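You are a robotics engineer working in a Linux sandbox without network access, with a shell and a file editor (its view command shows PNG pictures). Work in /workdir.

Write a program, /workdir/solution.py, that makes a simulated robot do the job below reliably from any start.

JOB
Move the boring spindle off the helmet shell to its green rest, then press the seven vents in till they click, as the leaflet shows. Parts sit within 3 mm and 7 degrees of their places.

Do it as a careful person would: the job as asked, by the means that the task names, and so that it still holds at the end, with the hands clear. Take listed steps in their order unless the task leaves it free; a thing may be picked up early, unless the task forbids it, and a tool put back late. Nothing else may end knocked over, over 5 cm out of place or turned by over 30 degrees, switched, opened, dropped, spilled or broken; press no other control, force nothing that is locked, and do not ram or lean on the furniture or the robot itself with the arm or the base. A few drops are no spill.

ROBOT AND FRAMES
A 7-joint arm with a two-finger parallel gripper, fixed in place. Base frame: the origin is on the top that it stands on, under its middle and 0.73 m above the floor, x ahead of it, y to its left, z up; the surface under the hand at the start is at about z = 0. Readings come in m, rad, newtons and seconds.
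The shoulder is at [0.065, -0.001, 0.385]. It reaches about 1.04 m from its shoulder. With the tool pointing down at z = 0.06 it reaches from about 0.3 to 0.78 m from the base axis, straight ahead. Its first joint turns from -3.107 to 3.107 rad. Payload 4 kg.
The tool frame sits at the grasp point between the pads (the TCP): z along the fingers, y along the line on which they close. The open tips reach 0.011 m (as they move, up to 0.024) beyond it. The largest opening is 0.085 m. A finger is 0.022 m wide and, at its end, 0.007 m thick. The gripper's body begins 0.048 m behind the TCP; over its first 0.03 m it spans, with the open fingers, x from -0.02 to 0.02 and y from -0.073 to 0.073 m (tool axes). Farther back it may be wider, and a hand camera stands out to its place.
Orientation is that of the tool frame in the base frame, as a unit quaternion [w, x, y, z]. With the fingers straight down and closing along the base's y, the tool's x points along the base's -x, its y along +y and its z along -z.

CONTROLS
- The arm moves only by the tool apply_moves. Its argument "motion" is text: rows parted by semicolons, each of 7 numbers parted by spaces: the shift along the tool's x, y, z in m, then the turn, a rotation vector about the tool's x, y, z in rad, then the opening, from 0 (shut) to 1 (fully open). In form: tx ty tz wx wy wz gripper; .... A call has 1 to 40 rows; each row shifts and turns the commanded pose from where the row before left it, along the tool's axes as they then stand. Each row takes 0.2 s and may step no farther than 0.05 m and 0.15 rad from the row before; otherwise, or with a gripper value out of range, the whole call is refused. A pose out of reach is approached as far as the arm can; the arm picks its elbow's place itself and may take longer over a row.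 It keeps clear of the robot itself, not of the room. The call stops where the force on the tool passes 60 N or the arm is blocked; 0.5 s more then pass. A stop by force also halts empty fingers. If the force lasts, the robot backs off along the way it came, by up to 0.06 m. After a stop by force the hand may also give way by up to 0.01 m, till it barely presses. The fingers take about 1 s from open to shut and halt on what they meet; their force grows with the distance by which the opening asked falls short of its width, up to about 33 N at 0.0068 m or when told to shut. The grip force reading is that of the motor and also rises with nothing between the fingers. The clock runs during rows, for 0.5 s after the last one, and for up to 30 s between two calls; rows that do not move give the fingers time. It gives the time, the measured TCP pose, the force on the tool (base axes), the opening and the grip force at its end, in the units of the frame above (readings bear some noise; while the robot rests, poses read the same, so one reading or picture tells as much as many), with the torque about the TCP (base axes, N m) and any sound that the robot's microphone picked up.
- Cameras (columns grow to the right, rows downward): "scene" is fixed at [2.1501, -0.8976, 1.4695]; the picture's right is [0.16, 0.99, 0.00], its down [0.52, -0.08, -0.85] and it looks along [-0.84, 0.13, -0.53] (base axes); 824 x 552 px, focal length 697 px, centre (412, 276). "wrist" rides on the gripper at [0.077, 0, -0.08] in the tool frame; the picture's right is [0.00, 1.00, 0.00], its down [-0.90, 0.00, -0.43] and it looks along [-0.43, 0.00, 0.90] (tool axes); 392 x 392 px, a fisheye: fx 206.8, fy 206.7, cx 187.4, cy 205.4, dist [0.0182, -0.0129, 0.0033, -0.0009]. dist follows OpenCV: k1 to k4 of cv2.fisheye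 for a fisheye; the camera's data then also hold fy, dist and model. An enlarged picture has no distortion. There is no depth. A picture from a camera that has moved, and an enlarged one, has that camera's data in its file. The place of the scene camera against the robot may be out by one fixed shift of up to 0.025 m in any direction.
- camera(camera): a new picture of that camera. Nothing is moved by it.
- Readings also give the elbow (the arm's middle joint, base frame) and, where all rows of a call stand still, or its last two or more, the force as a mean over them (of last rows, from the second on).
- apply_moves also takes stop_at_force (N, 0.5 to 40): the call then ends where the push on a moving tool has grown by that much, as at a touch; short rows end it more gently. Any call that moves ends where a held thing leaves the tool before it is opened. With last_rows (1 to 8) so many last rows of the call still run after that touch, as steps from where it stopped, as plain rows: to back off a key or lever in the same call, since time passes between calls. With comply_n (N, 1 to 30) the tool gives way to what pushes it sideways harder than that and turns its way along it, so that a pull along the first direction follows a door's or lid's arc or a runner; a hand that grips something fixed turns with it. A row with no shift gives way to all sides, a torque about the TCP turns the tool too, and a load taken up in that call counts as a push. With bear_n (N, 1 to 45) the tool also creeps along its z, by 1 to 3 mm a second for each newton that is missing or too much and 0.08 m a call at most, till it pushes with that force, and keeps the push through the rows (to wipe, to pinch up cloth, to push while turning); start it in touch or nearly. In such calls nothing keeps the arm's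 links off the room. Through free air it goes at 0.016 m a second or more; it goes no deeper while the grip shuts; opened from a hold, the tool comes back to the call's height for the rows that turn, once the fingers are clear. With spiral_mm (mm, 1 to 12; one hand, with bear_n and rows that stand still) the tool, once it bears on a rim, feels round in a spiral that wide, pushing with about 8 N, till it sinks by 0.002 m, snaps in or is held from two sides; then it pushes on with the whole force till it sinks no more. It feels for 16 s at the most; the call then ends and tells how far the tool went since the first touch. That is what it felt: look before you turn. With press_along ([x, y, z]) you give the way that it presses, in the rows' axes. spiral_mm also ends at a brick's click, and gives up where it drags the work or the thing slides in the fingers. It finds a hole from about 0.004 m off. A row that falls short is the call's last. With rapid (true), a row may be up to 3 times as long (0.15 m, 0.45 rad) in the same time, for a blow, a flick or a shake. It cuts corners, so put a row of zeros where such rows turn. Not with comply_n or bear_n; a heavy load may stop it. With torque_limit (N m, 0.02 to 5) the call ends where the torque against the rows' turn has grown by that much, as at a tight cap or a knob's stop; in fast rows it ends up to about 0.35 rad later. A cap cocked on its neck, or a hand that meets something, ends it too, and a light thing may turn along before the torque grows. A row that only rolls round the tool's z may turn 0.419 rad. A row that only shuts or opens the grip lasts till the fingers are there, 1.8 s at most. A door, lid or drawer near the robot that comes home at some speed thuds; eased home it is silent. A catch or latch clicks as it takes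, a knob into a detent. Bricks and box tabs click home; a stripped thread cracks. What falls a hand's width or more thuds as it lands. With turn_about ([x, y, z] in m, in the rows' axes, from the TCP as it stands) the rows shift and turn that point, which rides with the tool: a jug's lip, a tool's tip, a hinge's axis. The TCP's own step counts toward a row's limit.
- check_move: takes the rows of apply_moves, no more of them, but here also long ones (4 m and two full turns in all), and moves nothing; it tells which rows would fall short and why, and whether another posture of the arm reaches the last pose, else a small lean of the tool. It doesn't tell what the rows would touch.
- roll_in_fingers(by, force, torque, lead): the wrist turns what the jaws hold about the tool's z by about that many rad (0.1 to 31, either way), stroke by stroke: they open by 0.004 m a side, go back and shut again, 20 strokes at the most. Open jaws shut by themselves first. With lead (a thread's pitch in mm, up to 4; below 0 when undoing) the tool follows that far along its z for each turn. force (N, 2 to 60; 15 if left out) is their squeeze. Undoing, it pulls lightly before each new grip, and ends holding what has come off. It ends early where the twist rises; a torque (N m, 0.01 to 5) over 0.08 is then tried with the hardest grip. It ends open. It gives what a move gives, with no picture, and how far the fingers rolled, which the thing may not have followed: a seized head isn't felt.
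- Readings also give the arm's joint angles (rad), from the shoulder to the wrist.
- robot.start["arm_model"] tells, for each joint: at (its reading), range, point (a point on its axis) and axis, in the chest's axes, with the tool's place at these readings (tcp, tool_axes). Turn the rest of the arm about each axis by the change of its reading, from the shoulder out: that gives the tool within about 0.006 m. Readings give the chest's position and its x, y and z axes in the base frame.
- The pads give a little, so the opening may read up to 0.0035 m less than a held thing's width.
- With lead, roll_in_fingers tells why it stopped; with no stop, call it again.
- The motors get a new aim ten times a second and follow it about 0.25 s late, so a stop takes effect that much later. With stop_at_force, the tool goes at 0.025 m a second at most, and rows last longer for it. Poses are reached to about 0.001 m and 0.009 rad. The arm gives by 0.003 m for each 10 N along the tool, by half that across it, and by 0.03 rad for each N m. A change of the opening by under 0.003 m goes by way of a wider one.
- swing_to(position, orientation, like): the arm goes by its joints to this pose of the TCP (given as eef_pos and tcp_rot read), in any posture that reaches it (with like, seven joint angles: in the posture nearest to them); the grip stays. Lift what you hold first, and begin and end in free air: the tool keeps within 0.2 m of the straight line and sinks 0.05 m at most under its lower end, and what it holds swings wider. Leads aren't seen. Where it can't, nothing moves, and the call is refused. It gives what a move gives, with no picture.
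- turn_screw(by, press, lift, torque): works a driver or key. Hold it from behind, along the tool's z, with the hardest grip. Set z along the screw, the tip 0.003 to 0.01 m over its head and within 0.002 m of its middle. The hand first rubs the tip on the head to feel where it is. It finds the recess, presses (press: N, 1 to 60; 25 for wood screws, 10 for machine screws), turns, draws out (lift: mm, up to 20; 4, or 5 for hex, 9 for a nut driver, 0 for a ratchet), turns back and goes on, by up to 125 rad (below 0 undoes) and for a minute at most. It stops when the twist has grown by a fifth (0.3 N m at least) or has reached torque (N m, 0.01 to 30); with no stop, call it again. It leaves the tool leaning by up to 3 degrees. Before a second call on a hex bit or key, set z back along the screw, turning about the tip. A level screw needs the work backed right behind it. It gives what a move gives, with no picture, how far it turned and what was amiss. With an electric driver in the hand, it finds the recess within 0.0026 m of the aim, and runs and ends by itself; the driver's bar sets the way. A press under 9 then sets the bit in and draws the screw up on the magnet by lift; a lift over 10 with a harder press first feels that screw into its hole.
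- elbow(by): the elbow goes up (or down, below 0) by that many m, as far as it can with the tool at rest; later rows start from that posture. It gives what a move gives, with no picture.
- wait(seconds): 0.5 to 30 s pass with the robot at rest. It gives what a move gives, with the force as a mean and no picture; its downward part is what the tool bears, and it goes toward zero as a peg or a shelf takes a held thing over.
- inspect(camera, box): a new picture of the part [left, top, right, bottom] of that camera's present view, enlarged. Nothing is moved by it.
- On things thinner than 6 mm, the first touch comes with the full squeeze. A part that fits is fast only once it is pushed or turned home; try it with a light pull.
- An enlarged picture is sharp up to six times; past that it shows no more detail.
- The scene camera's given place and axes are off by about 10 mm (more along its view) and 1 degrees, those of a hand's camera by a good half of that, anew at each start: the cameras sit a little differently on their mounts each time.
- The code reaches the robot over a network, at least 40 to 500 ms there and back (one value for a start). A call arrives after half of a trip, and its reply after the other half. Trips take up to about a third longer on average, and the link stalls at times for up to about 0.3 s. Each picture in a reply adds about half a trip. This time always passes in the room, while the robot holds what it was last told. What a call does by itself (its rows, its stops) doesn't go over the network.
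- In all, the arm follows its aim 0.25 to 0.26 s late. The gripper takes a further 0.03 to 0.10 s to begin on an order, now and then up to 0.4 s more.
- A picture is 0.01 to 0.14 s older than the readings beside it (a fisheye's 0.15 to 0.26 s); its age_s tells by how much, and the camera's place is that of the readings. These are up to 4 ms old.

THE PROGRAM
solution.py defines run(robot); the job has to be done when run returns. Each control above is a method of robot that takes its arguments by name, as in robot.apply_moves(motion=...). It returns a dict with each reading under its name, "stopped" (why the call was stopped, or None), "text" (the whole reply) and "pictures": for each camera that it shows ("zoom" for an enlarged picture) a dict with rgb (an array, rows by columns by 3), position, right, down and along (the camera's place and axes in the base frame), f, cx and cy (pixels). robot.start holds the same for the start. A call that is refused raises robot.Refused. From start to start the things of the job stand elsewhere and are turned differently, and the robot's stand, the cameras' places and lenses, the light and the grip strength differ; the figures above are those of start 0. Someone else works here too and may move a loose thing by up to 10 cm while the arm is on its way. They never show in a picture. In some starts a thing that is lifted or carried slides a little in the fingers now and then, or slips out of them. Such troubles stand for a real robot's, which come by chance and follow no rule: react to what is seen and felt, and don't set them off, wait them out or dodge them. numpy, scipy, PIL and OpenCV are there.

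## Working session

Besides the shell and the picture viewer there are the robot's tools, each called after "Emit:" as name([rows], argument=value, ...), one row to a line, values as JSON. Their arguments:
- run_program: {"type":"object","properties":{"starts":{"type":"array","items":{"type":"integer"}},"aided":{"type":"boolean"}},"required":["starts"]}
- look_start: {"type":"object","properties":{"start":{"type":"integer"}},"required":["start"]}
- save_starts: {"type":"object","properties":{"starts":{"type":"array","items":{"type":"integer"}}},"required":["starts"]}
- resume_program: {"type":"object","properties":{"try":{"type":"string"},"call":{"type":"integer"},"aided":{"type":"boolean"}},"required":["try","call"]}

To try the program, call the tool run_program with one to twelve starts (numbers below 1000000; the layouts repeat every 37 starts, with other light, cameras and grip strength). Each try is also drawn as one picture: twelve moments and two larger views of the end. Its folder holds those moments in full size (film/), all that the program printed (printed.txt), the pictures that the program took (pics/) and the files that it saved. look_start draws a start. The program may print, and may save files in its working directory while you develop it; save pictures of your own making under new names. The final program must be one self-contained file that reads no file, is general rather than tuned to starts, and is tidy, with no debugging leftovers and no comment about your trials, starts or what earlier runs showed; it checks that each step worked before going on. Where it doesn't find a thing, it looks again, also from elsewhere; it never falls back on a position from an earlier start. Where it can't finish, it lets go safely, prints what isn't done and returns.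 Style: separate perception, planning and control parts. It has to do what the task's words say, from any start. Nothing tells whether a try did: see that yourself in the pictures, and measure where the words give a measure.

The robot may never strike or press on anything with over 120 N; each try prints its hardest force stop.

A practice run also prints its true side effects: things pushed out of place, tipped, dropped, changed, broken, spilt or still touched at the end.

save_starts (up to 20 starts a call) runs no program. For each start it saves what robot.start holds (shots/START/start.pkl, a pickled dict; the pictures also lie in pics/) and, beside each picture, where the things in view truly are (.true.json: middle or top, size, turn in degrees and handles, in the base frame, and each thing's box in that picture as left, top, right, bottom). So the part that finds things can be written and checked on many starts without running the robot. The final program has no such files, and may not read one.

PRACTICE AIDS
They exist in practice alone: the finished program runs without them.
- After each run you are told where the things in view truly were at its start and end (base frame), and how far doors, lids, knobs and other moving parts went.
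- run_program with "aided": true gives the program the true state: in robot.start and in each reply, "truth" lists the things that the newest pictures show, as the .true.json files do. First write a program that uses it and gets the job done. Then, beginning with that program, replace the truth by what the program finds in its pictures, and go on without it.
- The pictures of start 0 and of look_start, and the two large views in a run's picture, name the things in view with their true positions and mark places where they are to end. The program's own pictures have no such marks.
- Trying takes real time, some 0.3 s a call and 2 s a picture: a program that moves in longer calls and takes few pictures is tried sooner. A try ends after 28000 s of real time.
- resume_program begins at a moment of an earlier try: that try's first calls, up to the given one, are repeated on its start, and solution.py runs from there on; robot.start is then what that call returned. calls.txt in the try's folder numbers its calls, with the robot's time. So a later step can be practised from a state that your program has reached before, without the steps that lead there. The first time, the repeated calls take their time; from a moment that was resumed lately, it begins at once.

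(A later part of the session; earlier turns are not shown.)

```bash
cd /workdir; cat src/11_calib.py src/12_vent.py
```

```text
# The round marks that the camera is calibrated on, in groups that are fixed to each other:
# (marks, their radius, how far the group may stand from its drawn place).
MARKS = [([collar], COLLAR_RADIUS, 0.0007) for collar in COLLARS[1:]]
MARKS += [([Part(hole, UP) for hole in holes], RACK_HOLE_RADIUS, 0.002) for holes in RACKS]
MARKS += [([Part(REST_TOP, UP, "green")], REST_RADIUS, 0.002)]


@dataclass
class Survey:
    """What is known of the fixed things: the jig's frame, the camera's mounting error, and how
    far each group of marks stands from its drawn place."""
    jig: Frame
    mount: np.ndarray
    offsets: np.ndarray

    def numbers(self):
        yaw = np.arctan2(self.jig.R[1, 0], self.jig.R[0, 0])
        return np.r_[self.jig.p[:2], yaw, self.mount, self.offsets.ravel()]

    @staticmethod
    def from_numbers(x):
        return Survey(level_frame(*x[:3]), x[3:9], x[9:].reshape(-1, 2))

    def discs(self):
        """The marks in the base frame, with their radii."""
        return [(mark.shifted(offset @ across(mark.axis)).out_of(self.jig), radius)
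                for (marks, radius, _), offset in zip(MARKS, self.offsets) for mark in marks]

    def collars(self):
        return [COLLARS[0].out_of(self.jig)] + [disc for disc, _ in self.discs()[:len(COLLARS) - 1]]

    def seat(self, number):
        """Where the vent of that number is to sit."""
        collar = self.collars()[number]
        return collar.shifted(collar.axis * HEAD_HALF)

    def rest(self):
        return self.discs()[-1][0].centre


def sight_disc(picture, disc, radius, reach):
    """The pixel of the middle of a dark or green disc that is within `reach` of its place."""
    step, band = 0.0004, np.clip(reach / 5, 0.001, 0.003)
    a, b = across(disc.axis)
    n, m = int(reach / step), int((radius + 2 * band) / step)
    rgb = np.log(picture.plane(disc.centre, a, b, np.arange(-n - m, n + m + 1) * step) + 20)
    shade = rgb[..., 0] - rgb[..., 1] if disc.colour == "green" else rgb.mean(-1)
    offsets = np.arange(-m, m + 1) * step
    beyond = (np.hypot(*np.meshgrid(offsets, offsets)) - radius) / band
    kernel = beyond * np.exp(-beyond ** 2)
    kernel /= np.where(kernel > 0, kernel[kernel > 0].sum(), -kernel[kernel < 0].sum())
    contrast = cv2.matchTemplate(shade, kernel.astype(np.float32), cv2.TM_CCORR)
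    _, top, _, (u, v) = cv2.minMaxLoc(contrast)
    if top < 0.12 or not (0 < u < 2 * n and 0 < v < 2 * n):
        return None
    du, dv = ((high - low) / (2 * (2 * top - low - high) + 1e-9) for low, high in
              (contrast[v, [u - 1, u + 1]], contrast[[v - 1, v + 1], u]))
    return picture.project(disc.centre + step * ((u - n + du) * a + (v - n + dv) * b))


def adjust(survey, views, reach, tolerance, before, spread):
    """Sight the discs in the views (picture data, which discs are unhidden in it) and fit the
    survey to them, within about `spread` of the one before. Returns it and the misses."""
    seen = []
    for data, unhidden in views:
        picture = Picture(data, survey.mount)
        for index, (disc, radius) in enumerate(survey.discs()):
            facing = angle(disc.axis, picture.camera.p - disc.centre) < 0.85
            if unhidden[index] and facing and picture.shows(disc.centre, radius + 0.004):
                pixel = sight_disc(picture, disc, radius, reach)
                if pixel is not None:
                    seen.append((index, picture.given.p, picture.given.R,
                                 picture.rays(pixel) @ picture.camera.R))
    if len(seen) < 2:
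        return survey, np.full(1, np.inf)
    index, eyes, axes, rays = (np.array(column) for column in zip(*seen))

    def misses(x):
        guess = Survey.from_numbers(x)
        points = np.array([disc.centre for disc, _ in guess.discs()])[index]
        ahead = np.einsum("ni,nij->nj", points - eyes, axes) - guess.mount[:3]
        return np.cross(ahead @ turn(guess.mount[3:]), rays)

    def strain(x):
        return np.r_[np.arctan(misses(x).ravel() / tolerance),
                     0.3 * wrap(x - before.numbers()) / spread]

    fit = least_squares(strain, survey.numbers(), x_scale=0.01)
    return Survey.from_numbers(fit.x), norm(misses(fit.x))


# How far a survey's numbers may be out: at first, and when only the jig may have been nudged.
UNKNOWN = np.r_[[1] * 3, [0.008] * 3, [0.015] * 3, np.repeat([play for _, _, play in MARKS], 2)]
NUDGED = np.r_[0.02, 0.02, 0.03, UNKNOWN[3:] / 300]
# The collars stand proud, which biases the fitted mount; this offsets that near the hand.
CLOSE_UP = np.array([0, -0.0012, 0, -0.003, 0, 0])


def calibrate(before, views, spread):
    survey = before
    for reach, tolerance in ((0.024, 0.004), (0.010, 0.0015), (0.004, 0.0005), (0.003, 0.0004)):
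        survey, misses = adjust(survey, views, reach, tolerance, before, spread)
    return survey, misses


def hidden_by_cylinder(points, eye, radius, low, high):
    """Whether a cylinder on the z axis lies between the points and the eye."""
    ray = eye - points
    rise = np.where(np.abs(ray[:, 2]) < 1e-9, 1e-9, ray[:, 2])
    t0, t1 = np.sort([(low - points[:, 2]) / rise, (high - points[:, 2]) / rise], axis=0)
    t0 = np.maximum(t0, 0)
    t = np.clip(-dot(points[:, :2], ray[:, :2]) / (dot(ray[:, :2], ray[:, :2]) + 1e-12), t0, t1)
    return (t1 > t0) & (norm(points[:, :2] + ray[:, :2] * t[:, None]) < radius)


def vent_outline():
    """Points on the vent's circular edges in its own frame: their tangents, the normals of
    the two faces that meet there, and how clearly each edge shows."""
    profile = np.r_[[(0, VENT_PROFILE[0, 1])], VENT_PROFILE, [(0, HEAD_HALF)]]
    faces = unit(np.diff(profile, axis=0))[:, ::-1] * [1, -1]
    edges = [(*corner, faces[i], faces[i + 1], 1.0) for i, corner in enumerate(VENT_PROFILE)]
    edges[2] = (*VENT_PROFILE[2], faces[3], faces[3], 0.3)
    edges += [(r, HEAD_HALF, faces[-1], faces[-1], 1.0) for r in VENT_TARGET_RINGS]
    parts = []
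    for r, h, face_a, face_b, weight in edges:
        out = spokes(UP, int(r * 5000))
        parts.append((out * r + UP * h, np.cross(UP, out), out * face_a[0] + UP * face_a[1],
                      out * face_b[0] + UP * face_b[1], np.full(len(out), weight)))
    return [np.concatenate(column) for column in zip(*parts)]


VENT_OUTLINE = vent_outline()


class Vent(Part):
    """A vent whose edges can be fitted to a picture."""

    def moved(self, change):
        return replace(self.shifted(change[:3]), axis=turn(change[3:]) @ self.axis)

    def edges(self, eye):
        """Points, tangents and weights of the edges that are seen from the eye."""
        frame = Frame(self.centre, axes_along(self.axis))
        eye = frame.local(eye)
        points, tangents, face_a, face_b, weights = VENT_OUTLINE
        sight = unit(eye - points)
        seen = np.maximum(dot(sight, face_a), dot(sight, face_b)) > 0.03
        points, tangents, weights = points[seen], tangents[seen], weights[seen]
        for (radius, low), (_, high) in (VENT_PROFILE[1:3], VENT_PROFILE[3:5]):
            if norm(eye[:2]) > 2 * radius:
                graze = np.arccos(radius / norm(eye[:2]))
                for bearing in np.arctan2(eye[1], eye[0]) + np.array([graze, -graze]):
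                    side = grid([radius * np.cos(bearing)], [radius * np.sin(bearing)],
                                np.linspace(low, high, 10)[1:-1])
                    points, tangents = np.r_[points, side], np.r_[tangents, np.tile(UP, (8, 1))]
                    weights = np.r_[weights, np.ones(8)]
        on_stem = (norm(points[:, :2]) < STEM_RADIUS + 1e-4) & (points[:, 2] < 0)
        seen = ~(on_stem & hidden_by_cylinder(points, eye, HEAD_RADIUS, 1e-4 - HEAD_HALF, 0.005))
        seen &= ~hidden_by_cylinder(points, eye, STEM_RADIUS - 2e-4, VENT_PROFILE[1, 1], -HEAD_HALF)
        return frame.out(points[seen]), tangents[seen] @ frame.R.T, weights[seen]


class EdgeMap:
    """The strength and direction of the colour edges of a patch."""

    def __init__(self, patch, blur, spread):
        self.patch = patch
        image = cv2.GaussianBlur(np.log(patch.rgb + 30), (0, 0), blur)
        gx, gy = (cv2.Sobel(image, cv2.CV_32F, *order, scale=0.125) for order in ((1, 0), (0, 1)))
        tensor = np.dstack([dot(gx, gx) - dot(gy, gy), 2 * dot(gx, gy), dot(gx, gx) + dot(gy, gy)])
        self.tensor = cv2.GaussianBlur(tensor, (0, 0), 0.5)
        floor = max(0.02 ** 2, 4 * np.median(self.tensor[..., 2]))
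        self.direction = cv2.GaussianBlur(self.tensor[..., :2] / (self.tensor[..., 2:] + floor),
                                          (0, 0), spread)

    def outline(self, thing):
        """A thing's edges in the patch: points, pixels, normals, doubled normals, weights."""
        points, tangents, weights = thing.edges(self.patch.camera.p)
        pixels = self.patch.project(points)
        along = self.patch.project(points + tangents * 1e-4) - pixels
        normals = unit(along)[:, ::-1] * [1, -1]
        doubled = np.c_[normals[:, 0] ** 2 - normals[:, 1] ** 2, 2 * normals[:, 0] * normals[:, 1]]
        weights = weights * norm(along)
        return points, pixels, normals, doubled, weights / weights.sum()

    def score(self, thing):
        """From 0 (chance) to 1: how well the picture's edges follow the thing's, in the
        direction in which they do so least."""
        _, pixels, normals, doubled, weights = self.outline(thing)
        support = sum(sample(self.direction[..., k], pixels) * doubled[:, k] for k in (0, 1))
        shares = weights[:, None] * (normals @ spokes(UP, 12)[:6, :2].T) ** 4
        return float(np.min(support @ shares / (shares.sum(0) + 1e-9)))

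    def slide(self, vent, reach):
        """The vent shifted across the view, by `reach` at most, to where it fits best."""
        _, pixels, _, doubled, weights = self.outline(vent)
        step = self.patch.pixel_size(vent.centre)
        n = int(reach / step)
        pixels = np.round(pixels).astype(int)
        low, size = pixels.min(0), np.ptp(pixels, axis=0) + 1
        template = np.zeros((size[1], size[0], 2), np.float32)
        np.add.at(template, tuple((pixels - low).T[::-1]), doubled * weights[:, None])
        window = cv2.warpAffine(self.direction, np.c_[np.eye(2), n - low], size + 2 * n)
        _, score, _, peak = cv2.minMaxLoc(cv2.matchTemplate(window, template, cv2.TM_CCORR))
        shift = self.patch.camera.R[:, :2] @ (np.array(peak) - n) * step
        return replace(vent, centre=vent.centre + shift, score=score)

    def enclosure(self, step):
        """For each pixel, how fully edges surround it at about a vent's radius."""
        strength = np.sqrt(np.maximum(self.tensor[..., 2], 0))
        floor = max(0.012, 2.5 * np.median(strength))
        n, sides = int(0.017 / step), []
        for dx, dy, _ in spokes(UP, 12):
            energy = (self.tensor @ np.float32([dx * dx - dy * dy, 2 * dx * dy, 1])) / 2
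            ray = np.zeros((2 * n + 1, 2 * n + 1), np.uint8)
            for distance in np.arange(0.0085 / step, n):
                ray[round(n + dy * distance), round(n + dx * distance)] = 1
            sides.append(cv2.dilate(energy / (energy + floor ** 2), ray, borderValue=0))
        return cv2.GaussianBlur(np.sort(sides, axis=0)[:4].mean(0), (0, 0), 0.0015 / step)

    def pull(self, thing, reach, ways):
        """For each point on a thing's edges: how far off the nearest edge of the picture is
        (in pixels), how clear that is, and how far each way of moving the thing takes it there."""
        points, pixels, normals, doubled, weights = self.outline(thing)
        offsets = np.linspace(-reach, reach, 21)
        line = pixels[:, None] + normals[:, None] * offsets[:, None]
        strength = sum(sample(self.tensor[..., k], line) * doubled[:, k, None] for k in (0, 1))
        strength = np.sqrt(np.maximum(strength, 0))
        peaks = (strength[:, 1:-1] >= strength[:, :-2]) & (strength[:, 1:-1] > strength[:, 2:])
        merit = peaks * np.sqrt(strength[:, 1:-1]) * np.exp(-(offsets[1:-1] / reach) ** 2)
        best, rows = merit.argmax(1) + 1, np.arange(len(pixels))
        before, top, after = (strength[rows, best + k] for k in (-1, 0, 1))
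        found = peaks[rows, best - 1]
        bend = np.where(found, 2 * top - before - after, 1) + 1e-9
        moves = [way[:3] + np.cross(way[3:], points - thing.centre) for way in ways]
        slopes = [dot(self.patch.project(points + move * 1e-3) - pixels, normals) * 1e3
                  for move in moves]
        return (offsets[best] + 0.05 * reach * (after - before) / bend,
                weights * found * top ** 2 / (top ** 2 + 0.015 ** 2), np.transpose(slopes))


def settle(maps, thing, reaches, ways):
    """Draw a thing's edges onto the nearest ones of the edge maps. `ways` are the small shifts
    and turns that it may make, `reaches` how many pixels to look, round by round."""
    for reach in reaches:
        pulls = [edges.pull(thing, reach, ways) for edges in maps]
        miss, weights, slopes = map(np.concatenate, zip(*pulls))
        change = np.zeros(len(ways))
        for _ in range(4):
            trust = weights / (1 + ((miss - slopes @ change) / (0.3 * reach)) ** 2)
            normal = slopes.T @ (slopes * trust[:, None]) + 0.002 * np.eye(len(ways))
            change = np.linalg.solve(normal, slopes.T @ (miss * trust))
        thing = thing.moved(change @ ways)
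    return replace(thing, score=np.mean([edges.score(thing) for edges in maps]))


def best_of(things):
    return max(things, key=lambda thing: thing.score)


def fit_vent(picture, point, axes, reach):
    """The vent within `reach` of the point that fits the picture best, tried from these axes."""
    coarse = EdgeMap(picture.patch(point, 0.0005, reach + 0.024), 0.8, 0.9)
    rivals = []
    for vent in sorted((coarse.slide(Vent(point, axis), reach) for axis in axes),
                       key=lambda v: -v.score):
        if len(rivals) < 5 and all(angle(vent.axis, other.axis) > 0.3 for other in rivals):
            rivals.append(vent)
    step = np.clip(0.7 * picture.pixel_size(point), 0.00015, 0.0004)
    reaches = np.array([1.2, 1.0, 0.8, 0.6, 0.5, 0.4, 0.4]) * 1e-3 / step
    best = best_of(settle([EdgeMap(picture.patch(vent.centre, step, 0.025), 1.0, 0.6)], vent,
                          reaches, np.diag([0.001] * 3 + [0.1] * 3)) for vent in rivals)
    return replace(best, colour=vent_colour(picture, best))


def vent_colour(picture, vent):
    sight = unit(vent.centre - picture.camera.p)
    rings = np.multiply.outer(steps(0.003, 0.009, 0.002), spokes(sight, 16))
    rgb = picture.balanced(picture.colours(vent.centre + rings))
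    shares = {colour: has_colour(rgb, colour).mean() for colour in VENT_COLOURS}
    colour = max(shares, key=shares.get)
    return colour if shares[colour] > 0.5 else ""


ALL_AXES = directions(8)
SURE, LIKELY = 0.5, 0.3


def vent_in_hand(picture, tool, held):
    """How the vent sits in the fingers (tool frame), having slid or swung from `held`."""
    expected = held.out_of(tool)
    ways = np.zeros((4, 6))
    ways[:3, :3], ways[3, 3:] = 0.001 * tool.R.T, 0.1 * tool.R[:, 1]
    near = settle([EdgeMap(picture.patch(expected.centre, 0.00015, 0.025), 1.0, 0.6)], expected,
                  [10, 8, 7, 5, 4, 3, 3, 3], ways)
    swung = turn_about(tool.R[:, 1], steps(-0.3, 0.3, 0.15)) @ expected.axis
    seen = best_of([near, fit_vent(picture, expected.centre, swung, 0.004)])
    if seen.score < SURE:
        seen = best_of([seen, fit_vent(picture, expected.centre, ALL_AXES @ tool.R.T, 0.012)])
    return replace(seen.within(tool), colour=held.colour)


def find_vents(picture, cells, holes):
    """What may be vents at the cells (places where a vent's head could be), best first.
    Empty rack holes, which look much like a stem, are left out."""
    step, middle = 0.0008, cells.mean(0)
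    patch = picture.patch(middle, step, norm(cells - middle).max() + 0.04)
    enclosure = EdgeMap(patch, 0.8, 0.9).enclosure(step)
    peaks = np.argwhere((enclosure == maximum_filter(enclosure, 25)) & (enclosure > 0.6))
    inside, outside = (np.median(picture.colours(holes[:, None] + r * spokes(UP, 12)).max(-1), 1)
                       for r in (0.005, 0.016))
    empty = patch.project(holes[inside < 0.55 * outside])
    cell_pixels, found = patch.project(cells), []
    for row, column in sorted(peaks.tolist(), key=lambda peak: -enclosure[tuple(peak)]):
        offsets = norm(cell_pixels - (column, row)) * step
        heights = cells[offsets < offsets.min() + 0.008, 2]
        heights = heights[np.unique(heights.round(2), return_index=True)[1]]
        points = [patch.on_plane((column, row), height) for height in heights]
        points = [p for p in points if norm(cells - p).min() < 0.02 and picture.shows(p, 0.012)]
        if points and len(found) < 8:
            vent = best_of(fit_vent(picture, point, ALL_AXES, 0.007) for point in points)
            at_hole = any(norm(empty - patch.project(vent.centre)) < 0.012 / step)
            if vent.colour and vent.score > LIKELY and not (at_hole and vent.colour == "white"):
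                found.append(vent)
    return sorted(found, key=lambda v: -v.score)
```

```bash
cd /workdir; sed -n 1,360p src/20_plan.py
```

```text
# ======================================================================================
# Planning
# ======================================================================================


def beyond(gaps):
    """The signed distance from a box-like body, given the gaps beyond its pairs of faces."""
    return np.sqrt(sum(np.maximum(gap, 0) ** 2 for gap in gaps)) + np.minimum(np.max(gaps, 0), 0)


def box_distance(xyz, low, high):
    return beyond([np.maximum(a - v, v - b) for v, a, b in zip(xyz, low, high)])


def post_distance(xyz, x, y, radius, low, high):
    return beyond([np.hypot(xyz[0] - x, xyz[1] - y) - radius,
                   np.maximum(low - xyz[2], xyz[2] - high)])


def shell_radius(x, y):
    """The radius of the shell's wall towards a place of the jig's frame."""
    return np.interp(np.arctan2(y, x), circle(len(SHELL_RADII)), SHELL_RADII, period=2 * np.pi)


def shell_distance(xyz):
    wall, spread = shell_radius(*xyz[:2]), np.hypot(*xyz[:2])
    out, up = spread / wall, np.maximum(xyz[2] - WALL_TOP, 0) / DOME_HEIGHT
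    size = np.hypot(out, up) + 1e-9
    return np.minimum((size - 1) * size / (np.hypot(out / wall, up / DOME_HEIGHT) + 1e-9),
                      beyond([spread - wall - BRIM_WIDTH, xyz[2] - BRIM_TOP]))


class World:
    """The obstacles: the fixtures, the spindle where it stands, loose and seated vents."""

    def __init__(self, jig, spindle=None):
        self.jig, self.spindle = jig, spindle
        self.loose, self.seated = [], []

    def floor(self, points):
        """The height of the table, board, plate or rack under the points."""
        x, y, _ = np.moveaxis(self.jig.local(points), -1, 0)[..., None]
        x0, x1, y0, y1, top = SLABS.T
        return np.max(top * (x > x0) * (x < x1) * (y > y0) * (y < y1), -1)

    def dome(self, points):
        """The height of the shell under the points; 0 beside it."""
        x, y, _ = np.moveaxis(self.jig.local(points), -1, 0)
        inside = np.maximum(1 - (np.hypot(x, y) / shell_radius(x, y)) ** 2, 0)
        return (inside > 0) * WALL_TOP + DOME_HEIGHT * np.sqrt(inside)

    def hazard(self, points):
        """About how likely a thing that falls from the points is to roll off the table or
        into a corner. From the shell it runs outwards."""
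        local = self.jig.local(points)[..., :2]
        runs = np.where(self.dome(points) > 0, 0.36 / (norm(local) + 0.01), 1)
        edge = np.minimum(runs * local[..., 1] - TABLE_FRONT, TABLE_END - runs * local[..., 0])
        fall = np.clip(points[..., 2] - self.floor(points) - 0.016, 0, 0.17)
        return np.exp(-np.maximum(edge, 0) / (0.012 + 0.4 * fall)) + 0.3 * fall

    def distance(self, points, ignore=None):
        """How far the points are from the nearest obstacle other than the one to ignore."""
        base = np.ascontiguousarray(points.reshape(-1, 3).T)
        local = np.ascontiguousarray(self.jig.local(base.T).T)
        found = [base[2], shell_distance(local), box_distance(base, *STAND_PLATE)]
        found += [post_distance(local, *post) for post in REST_POSTS]
        found += [post_distance(base, *post) for post in STAND_POSTS]
        found += [np.max(faces[:, :3] @ local - faces[:, 3:], 0) for faces in SURROUNDINGS]
        found += [box_distance(local, (x0, y0, -1), (x1, y1, top)) for x0, x1, y0, y1, top in SLABS]
        found += [norm(local.T - clamp) - 0.016 for clamp in CLAMPS]
        found += [norm(base.T - vent.centre) - 0.015 for vent in self.loose + self.seated
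                  if vent is not ignore]
        if self.spindle is not None and self.spindle is not ignore:
            found.append(box_distance(self.spindle.local(base.T).T, *SPINDLE_BOX))
        return np.min(found, 0).reshape(points.shape[:-1])

    def settled(self, vent, eye):
        """The vent moved along the line of sight into a rack's hole or onto the surface under
        it, unless it clearly stands higher or lower than that."""
        ray = vent.centre - eye
        gap = vent.centre[2] - vent_height(vent.axis) - self.floor(vent.centre)
        sunk = vent.shifted(-ray * (gap + STEM_LENGTH) / ray[2])
        holes = self.jig.out(np.concatenate(RACKS))
        if vent.axis[2] > 0.95 and norm((holes - sunk.centre)[:, :2]).min() < 0.004 and gap < 0.002:
            return sunk
        return vent.shifted(-ray * gap / ray[2]) if abs(gap) < 0.03 * norm(ray) else vent

    def in_sight(self, eye, points):
        share = np.linspace(0.035 / norm(eye - points), 1, 18).T[..., None]
        return self.distance(points[:, None] + share * (eye - points)[:, None]).min(1) > 0.011

    def cells(self, xs, ys):
        """Places on the jig frame's grid where the head of a loose vent could be."""
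        points = self.jig.out(grid(xs, ys, [0]))
        dome = self.dome(points)
        points[:, 2] = np.maximum(self.floor(points), dome) + 0.014
        level = (dome == 0) | (dome > 0.155)
        return points[level & (World(self.jig, self.spindle).distance(points) > 0.002)]


def world_at_first(jig):
    return World(jig, Spindle(jig.out(COLLARS[0].centre), jig.R, score=1))


def stands_on(spindle, place):
    """Whether the spindle stands upright with its flange down on that place."""
    miss = spindle.centre - place - SPINDLE_BALANCE * UP
    return norm(miss[:2]) < 0.006 and abs(miss[2]) < 0.004 and angle(spindle.R[:, 2], UP) < 0.11


def clear_of_hand(tool, opening, points):
    """Whether the hand's camera has the points in its view and not behind the fingers."""
    rays = unit(tool.local(points) - CAMERA.p)
    balls = hand_balls(opening)
    balls = balls[balls[:, 2] > -0.06]
    offsets = balls[:, :3] - CAMERA.p
    hidden = angle(rays[:, None], offsets) < np.arcsin(balls[:, 3] / norm(offsets)) + 0.05
    return ~hidden.any(1) & (angle(rays, CAMERA.R[:, 2]) < 0.85)


def arm_chain(q):
    """The elbow, the wrist and the forearm's axes at the joint angles q."""
    upper = turn_about(UP, q[..., 0]) @ turn_about(EY, q[..., 1])
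    fore = upper @ turn_about(-UP, q[..., 2]) @ turn_about(EY, q[..., 3])
    elbow = SHOULDER + UPPER_ARM * upper[..., 2]
    return elbow, elbow + FOREARM * fore[..., 2], fore


def tool_at(q):
    _, wrist, fore = arm_chain(q)
    bent = fore @ turn_about(-UP, q[..., 4]) @ turn_about(EY, q[..., 5])
    R = bent @ turn_about(UP, np.pi - q[..., 6])
    return Frame(wrist + HAND_LENGTH * R[..., 2], R)


def postures(tool, twist):
    """The joint angles for tool poses, given the third joint's angle and with the sixth bent
    forward; and how far they are from the ends of their ranges (below 0: out of reach)."""
    reach = tool.p - HAND_LENGTH * tool.R[..., 2] - SHOULDER
    cosine = (dot(reach, reach) - UPPER_ARM ** 2 - FOREARM ** 2) / (2 * UPPER_ARM * FOREARM)
    bend = np.arccos(np.clip(cosine, -1, 1))
    ahead, aside = FOREARM * np.sin(bend) * np.cos(twist), -FOREARM * np.sin(bend) * np.sin(twist)
    onward = UPPER_ARM + FOREARM * np.cos(bend)
    level = dot(reach[..., :2], reach[..., :2]) - aside ** 2
    out = np.sqrt(np.maximum(level, 0))
    q = np.zeros((*out.shape, 7))
    q[..., 0] = np.arctan2(reach[..., 1], reach[..., 0]) - np.arctan2(aside, out)
    q[..., 1] = np.arctan2(out, reach[..., 2]) - np.arctan2(ahead, onward)
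    q[..., 2], q[..., 3] = twist, bend
    rest = np.swapaxes(arm_chain(q)[2], -1, -2) @ tool.R
    q[..., 4] = -np.arctan2(rest[..., 1, 2], rest[..., 0, 2])
    q[..., 5] = np.arccos(np.clip(rest[..., 2, 2], -1, 1))
    q[..., 6] = np.pi - np.arctan2(rest[..., 2, 1], -rest[..., 2, 0])
    q = wrap(q)
    room = np.minimum(q - JOINT_LOW, JOINT_HIGH - q).min(-1)
    return q, np.min([room, q[..., 3] - 0.2, q[..., 5] - 0.2, 4 * (out - 0.08)], 0)


def posture_at(tool, reading):
    """The joint angles, near those read, at which the arm's model has the tool at that pose."""
    def misses(q):
        model = tool_at(q)
        return np.r_[model.p - tool.p, 0.2 * (model.R - tool.R).ravel(), 0.01 * (q - reading)]

    return least_squares(misses, reading).x


def hand_points(tool, balls):
    return tool.p[..., None, :] + balls[:, :3] @ np.swapaxes(tool.R, -1, -2)


def arm_clearance(world, q):
    """The least gap between the arm's links and the world, or the upper arm and the hand."""
    elbow, wrist, _ = arm_chain(q)
    links = [SHOULDER + t * (elbow - SHOULDER) for t in (0.5, 0.62, 0.75, 0.87)]
    links += [elbow + t * (wrist - elbow) for t in np.linspace(0, 0.85, 6)]
    links = np.stack(links, -2)
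    hand = hand_points(tool_at(q), np.array([(0, 0, 0), (0, 0, -0.1), (0.06, 0, -0.12)]))
    own = norm(hand[..., None, :] - links[..., None, :4, :]).min((-1, -2)) - 0.13
    radii = [0.06] * 4 + [0.08] + [0.06] * 5
    return np.minimum((world.distance(links) - radii).min(-1), own)


def clearance(world, q, balls):
    """The least gap round the arm and the balls; small balls, as at the fingers, need less."""
    hand = world.distance(hand_points(tool_at(q), balls)) - balls[:, 3]
    hand *= np.where(balls[:, 3] < 0.02, 1.6, 1)
    return np.minimum(hand.min(-1), arm_clearance(world, q))


def travel_time(a, b):
    return np.abs(a - b).max(-1) / 0.34


def fingertips(tool):
    return tool.p + PAD_TIP * tool.R[..., 2]


def high_postures(start, goal, chance):
    """Postures over either end of a way, and scattered over its middle."""
    found = []
    for q in (start, goal):
        tool = tool_at(q)
        shifts = np.r_[np.outer([0.02, 0.05, 0.1, 0.17, 0.25, 0.35], UP),
                       np.outer([-0.05, -0.12], tool.R[:, 2]),
                       chance.normal([0, 0, 0.15], 0.1, (25, 3))]
        found.append(postures(tool.shifted(shifts), q[2])[0])
    scatter = chance.normal([0, -0.3, 0, -0.1, 0, 0, 0], 0.35, (200, 7))
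    scatter *= np.linspace(0.3, 2, 200)[:, None]
    return np.concatenate(found + [start + chance.random((200, 1)) * (goal - start) + scatter])


def low_postures(world, start, goal, chance):
    """Postures with the fingertips a little over the table, or beside and over the shell."""
    low = world.jig.out(grid(steps(-0.42, 0.42, 0.03), steps(-0.26, 0.23, 0.03), [0]))
    low[:, 2] = world.floor(low[:, None] + 0.03 * spokes(UP, 6)).max(1) + 0.046
    high = world.jig.out(chance.uniform([-0.35, -0.2, 0.06], [0.35, 0.2, 0.33], (400, 3)))
    between = start + chance.random((len(low) + len(high), 1)) * (goal - start)
    R = tool_at(between).R
    found, room = postures(Frame(np.r_[low, high] - PAD_TIP * R[..., 2], R), between[:, 2])
    return found[room > 0.05]


def cheapest_way(nodes, pairs, costs, passable):
    """The cheapest passable way from the first node to the last over the pairs; may be empty."""
    graph = csr_matrix((costs, pairs), (len(nodes), len(nodes)))
    graph, passed = graph.maximum(graph.T), set()
    for _ in range(300):
        lengths, onward = dijkstra(graph, indices=len(nodes) - 1, return_predecessors=True)
        if lengths[0] == np.inf:
            break
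        way = [0]
        while way[-1] != len(nodes) - 1:
            way.append(onward[way[-1]])
        for a, b in zip(way, way[1:]):
            if (a, b) not in passed and not passable(nodes[a], nodes[b]):
                graph[a, b] = graph[b, a] = np.inf
                break
            passed.add((a, b))
        else:
            return nodes[way]
    return nodes[:0]


def plan_route(world, start, goal, balls, loaded, chance):
    """Postures that lead the hand's balls from start to goal with room to spare, if any do.
    A load is carried low, and away from the table's edge."""
    ends = np.array([start, goal])
    end_room = clearance(world, ends, balls)
    end_room = np.minimum(0.7 * end_room, end_room) - 0.002

    def free(q):
        wanted = end_room + 0.06 * np.abs(q[:, None] - ends).max(-1)
        return clearance(world, q, balls) > np.minimum(wanted.min(1), 0.035)

    def passable(a, b):
        return free(np.linspace(a, b, 3 + int(np.abs(a - b).max() / 0.035))).all()

    def costs(a, b, stop):
        way = np.linspace(a, b, 9)[1::2]
        hazard = world.hazard(fingertips(tool_at(way))).mean(0) if loaded else 0
        return (travel_time(a, b) + stop + 0.5 * norm(a - b)) * (1 + 30 * hazard)

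    if not loaded and passable(start, goal):
        return [start, goal]
    for neighbours in (10, 20):
        nodes = high_postures(start, goal, chance)
        if loaded:
            nodes = np.r_[nodes, low_postures(world, start, goal, chance)]
        usable = np.all((nodes > JOINT_LOW + 0.05) & (nodes < JOINT_HIGH - 0.05), 1) & free(nodes)
        nodes = np.r_[[start], nodes[usable & (nodes[:, 3] > 0.25) & (nodes[:, 5] > 0.15)], [goal]]
        places = np.c_[fingertips(tool_at(nodes)), 0.07 * nodes]
        near = np.argsort(norm(places[:, None] - places), 1)[:, 1:neighbours + 1]
        a, b = np.repeat(np.arange(len(nodes)), near.shape[1]), near.ravel()
        nodes = cheapest_way(nodes, (a, b), costs(nodes[a], nodes[b], 0), passable)
        if len(nodes):
            a, b = np.triu_indices(len(nodes), 1)
            return list(cheapest_way(nodes, (a, b), costs(nodes[a], nodes[b], 0.9), passable))
    return []


@dataclass
class Station:
    """A tool pose to work at, the pose from which it is approached in a straight line, and
    the arm's posture there."""
    pose: Frame
    entry: Frame
    posture: np.ndarray
    opening: float
    cost: float
    index: int


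TWISTS = steps(-1.5, 1.5, 0.5)


def cheapest_first(found):
    return sorted(found, key=lambda station: station.cost)


def varied(options):
    """The stations in their order, but each more unlike the earlier ones than the last was."""
    given = []
    for station in options:
        if all(np.abs(station.posture - q).max() > 0.06 * (len(given) - 1) for q in given):
            given.append(station.posture)
            yield station


def shortfall(room, wanted):
    """From 0 to 1: how much of the wanted room is missing."""
    return np.clip(1 - room / wanted, 0, 1)


def stations(world, now, poses, costs, backs=0.0, opening=FULL_OPENING, ignore=None, margin=0.0):
    """Those of the poses that the hand and arm can take, cheapest first. `backs` are the
    shifts from the poses to their entries; `now` is the arm's posture."""
    if not len(costs):
        return []
    backs = np.broadcast_to(backs, poses.p.shape)
    balls = hand_balls(opening)
    points = hand_points(poses, balls)
    gaps = [world.distance(points + t * backs[:, None], ignore) for t in (0, 0.2, 0.5, 1)]
    gaps = np.min(gaps, 0) - (balls[:, 3] + margin)
    fingers, body = gaps[:, balls[:, 3] < 0.02].min(1), gaps[:, balls[:, 3] >= 0.02].min(1)
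    costs = costs + 0.5 * shortfall(fingers, 0.003) + 2 * shortfall(body, 0.025) ** 2
    keep = np.flatnonzero((fingers > 0) & (body > 0.002))
    if not len(keep):
        return []
    tools = Frame(poses.p[keep, None], poses.R[keep, None])
    (inner, inner_room), (outer, outer_room) = (
        postures(tools.shifted(t * backs[keep, None]), TWISTS) for t in (0, 1))
    room = np.minimum(inner_room, outer_room)
    total = costs[keep, None] + 0.3 * np.abs(TWISTS) + 2 * shortfall(room, 0.3) ** 2
    if now is not None:
        total += 0.12 * travel_time(now, outer)
    total[(room < 0.06) | (np.abs(inner - outer).max(-1) > 0.9)] = np.inf
    order = np.argsort(total, None)[:min(1500, np.isfinite(total).sum())]
    if not len(order):
        return []
    rows, columns = np.unravel_index(order, total.shape)
    gap = np.minimum(*(arm_clearance(world, q[rows, columns]) for q in (inner, outer)))
    total = total[rows, columns] + 2 * shortfall(gap, 0.04) ** 2
    found = {}
    for k in np.argsort(total):
        index = keep[rows[k]]
        if gap[k] > margin and index not in found and len(found) < 40:
            pose = Frame(poses.p[index], poses.R[index])
            found[index] = Station(pose, pose.shifted(backs[index]), outer[rows[k], columns[k]],
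                                   opening, total[k], index)
    return list(found.values())


def vantages(world, now, eyes, yaws, costs=0.0):
    """Stations with the tool upright and the camera at one of the eyes; costs by eye and yaw."""
    R = np.tile(turn_about(UP, yaws) @ TOOL_DOWN, (len(eyes), 1, 1))
    poses = Frame(np.repeat(eyes, len(yaws), 0) - R @ CAMERA.p, R)
    costs = np.broadcast_to(costs, (len(eyes), len(yaws))).ravel()
    return stations(world, now, poses, costs, margin=0.025)
```

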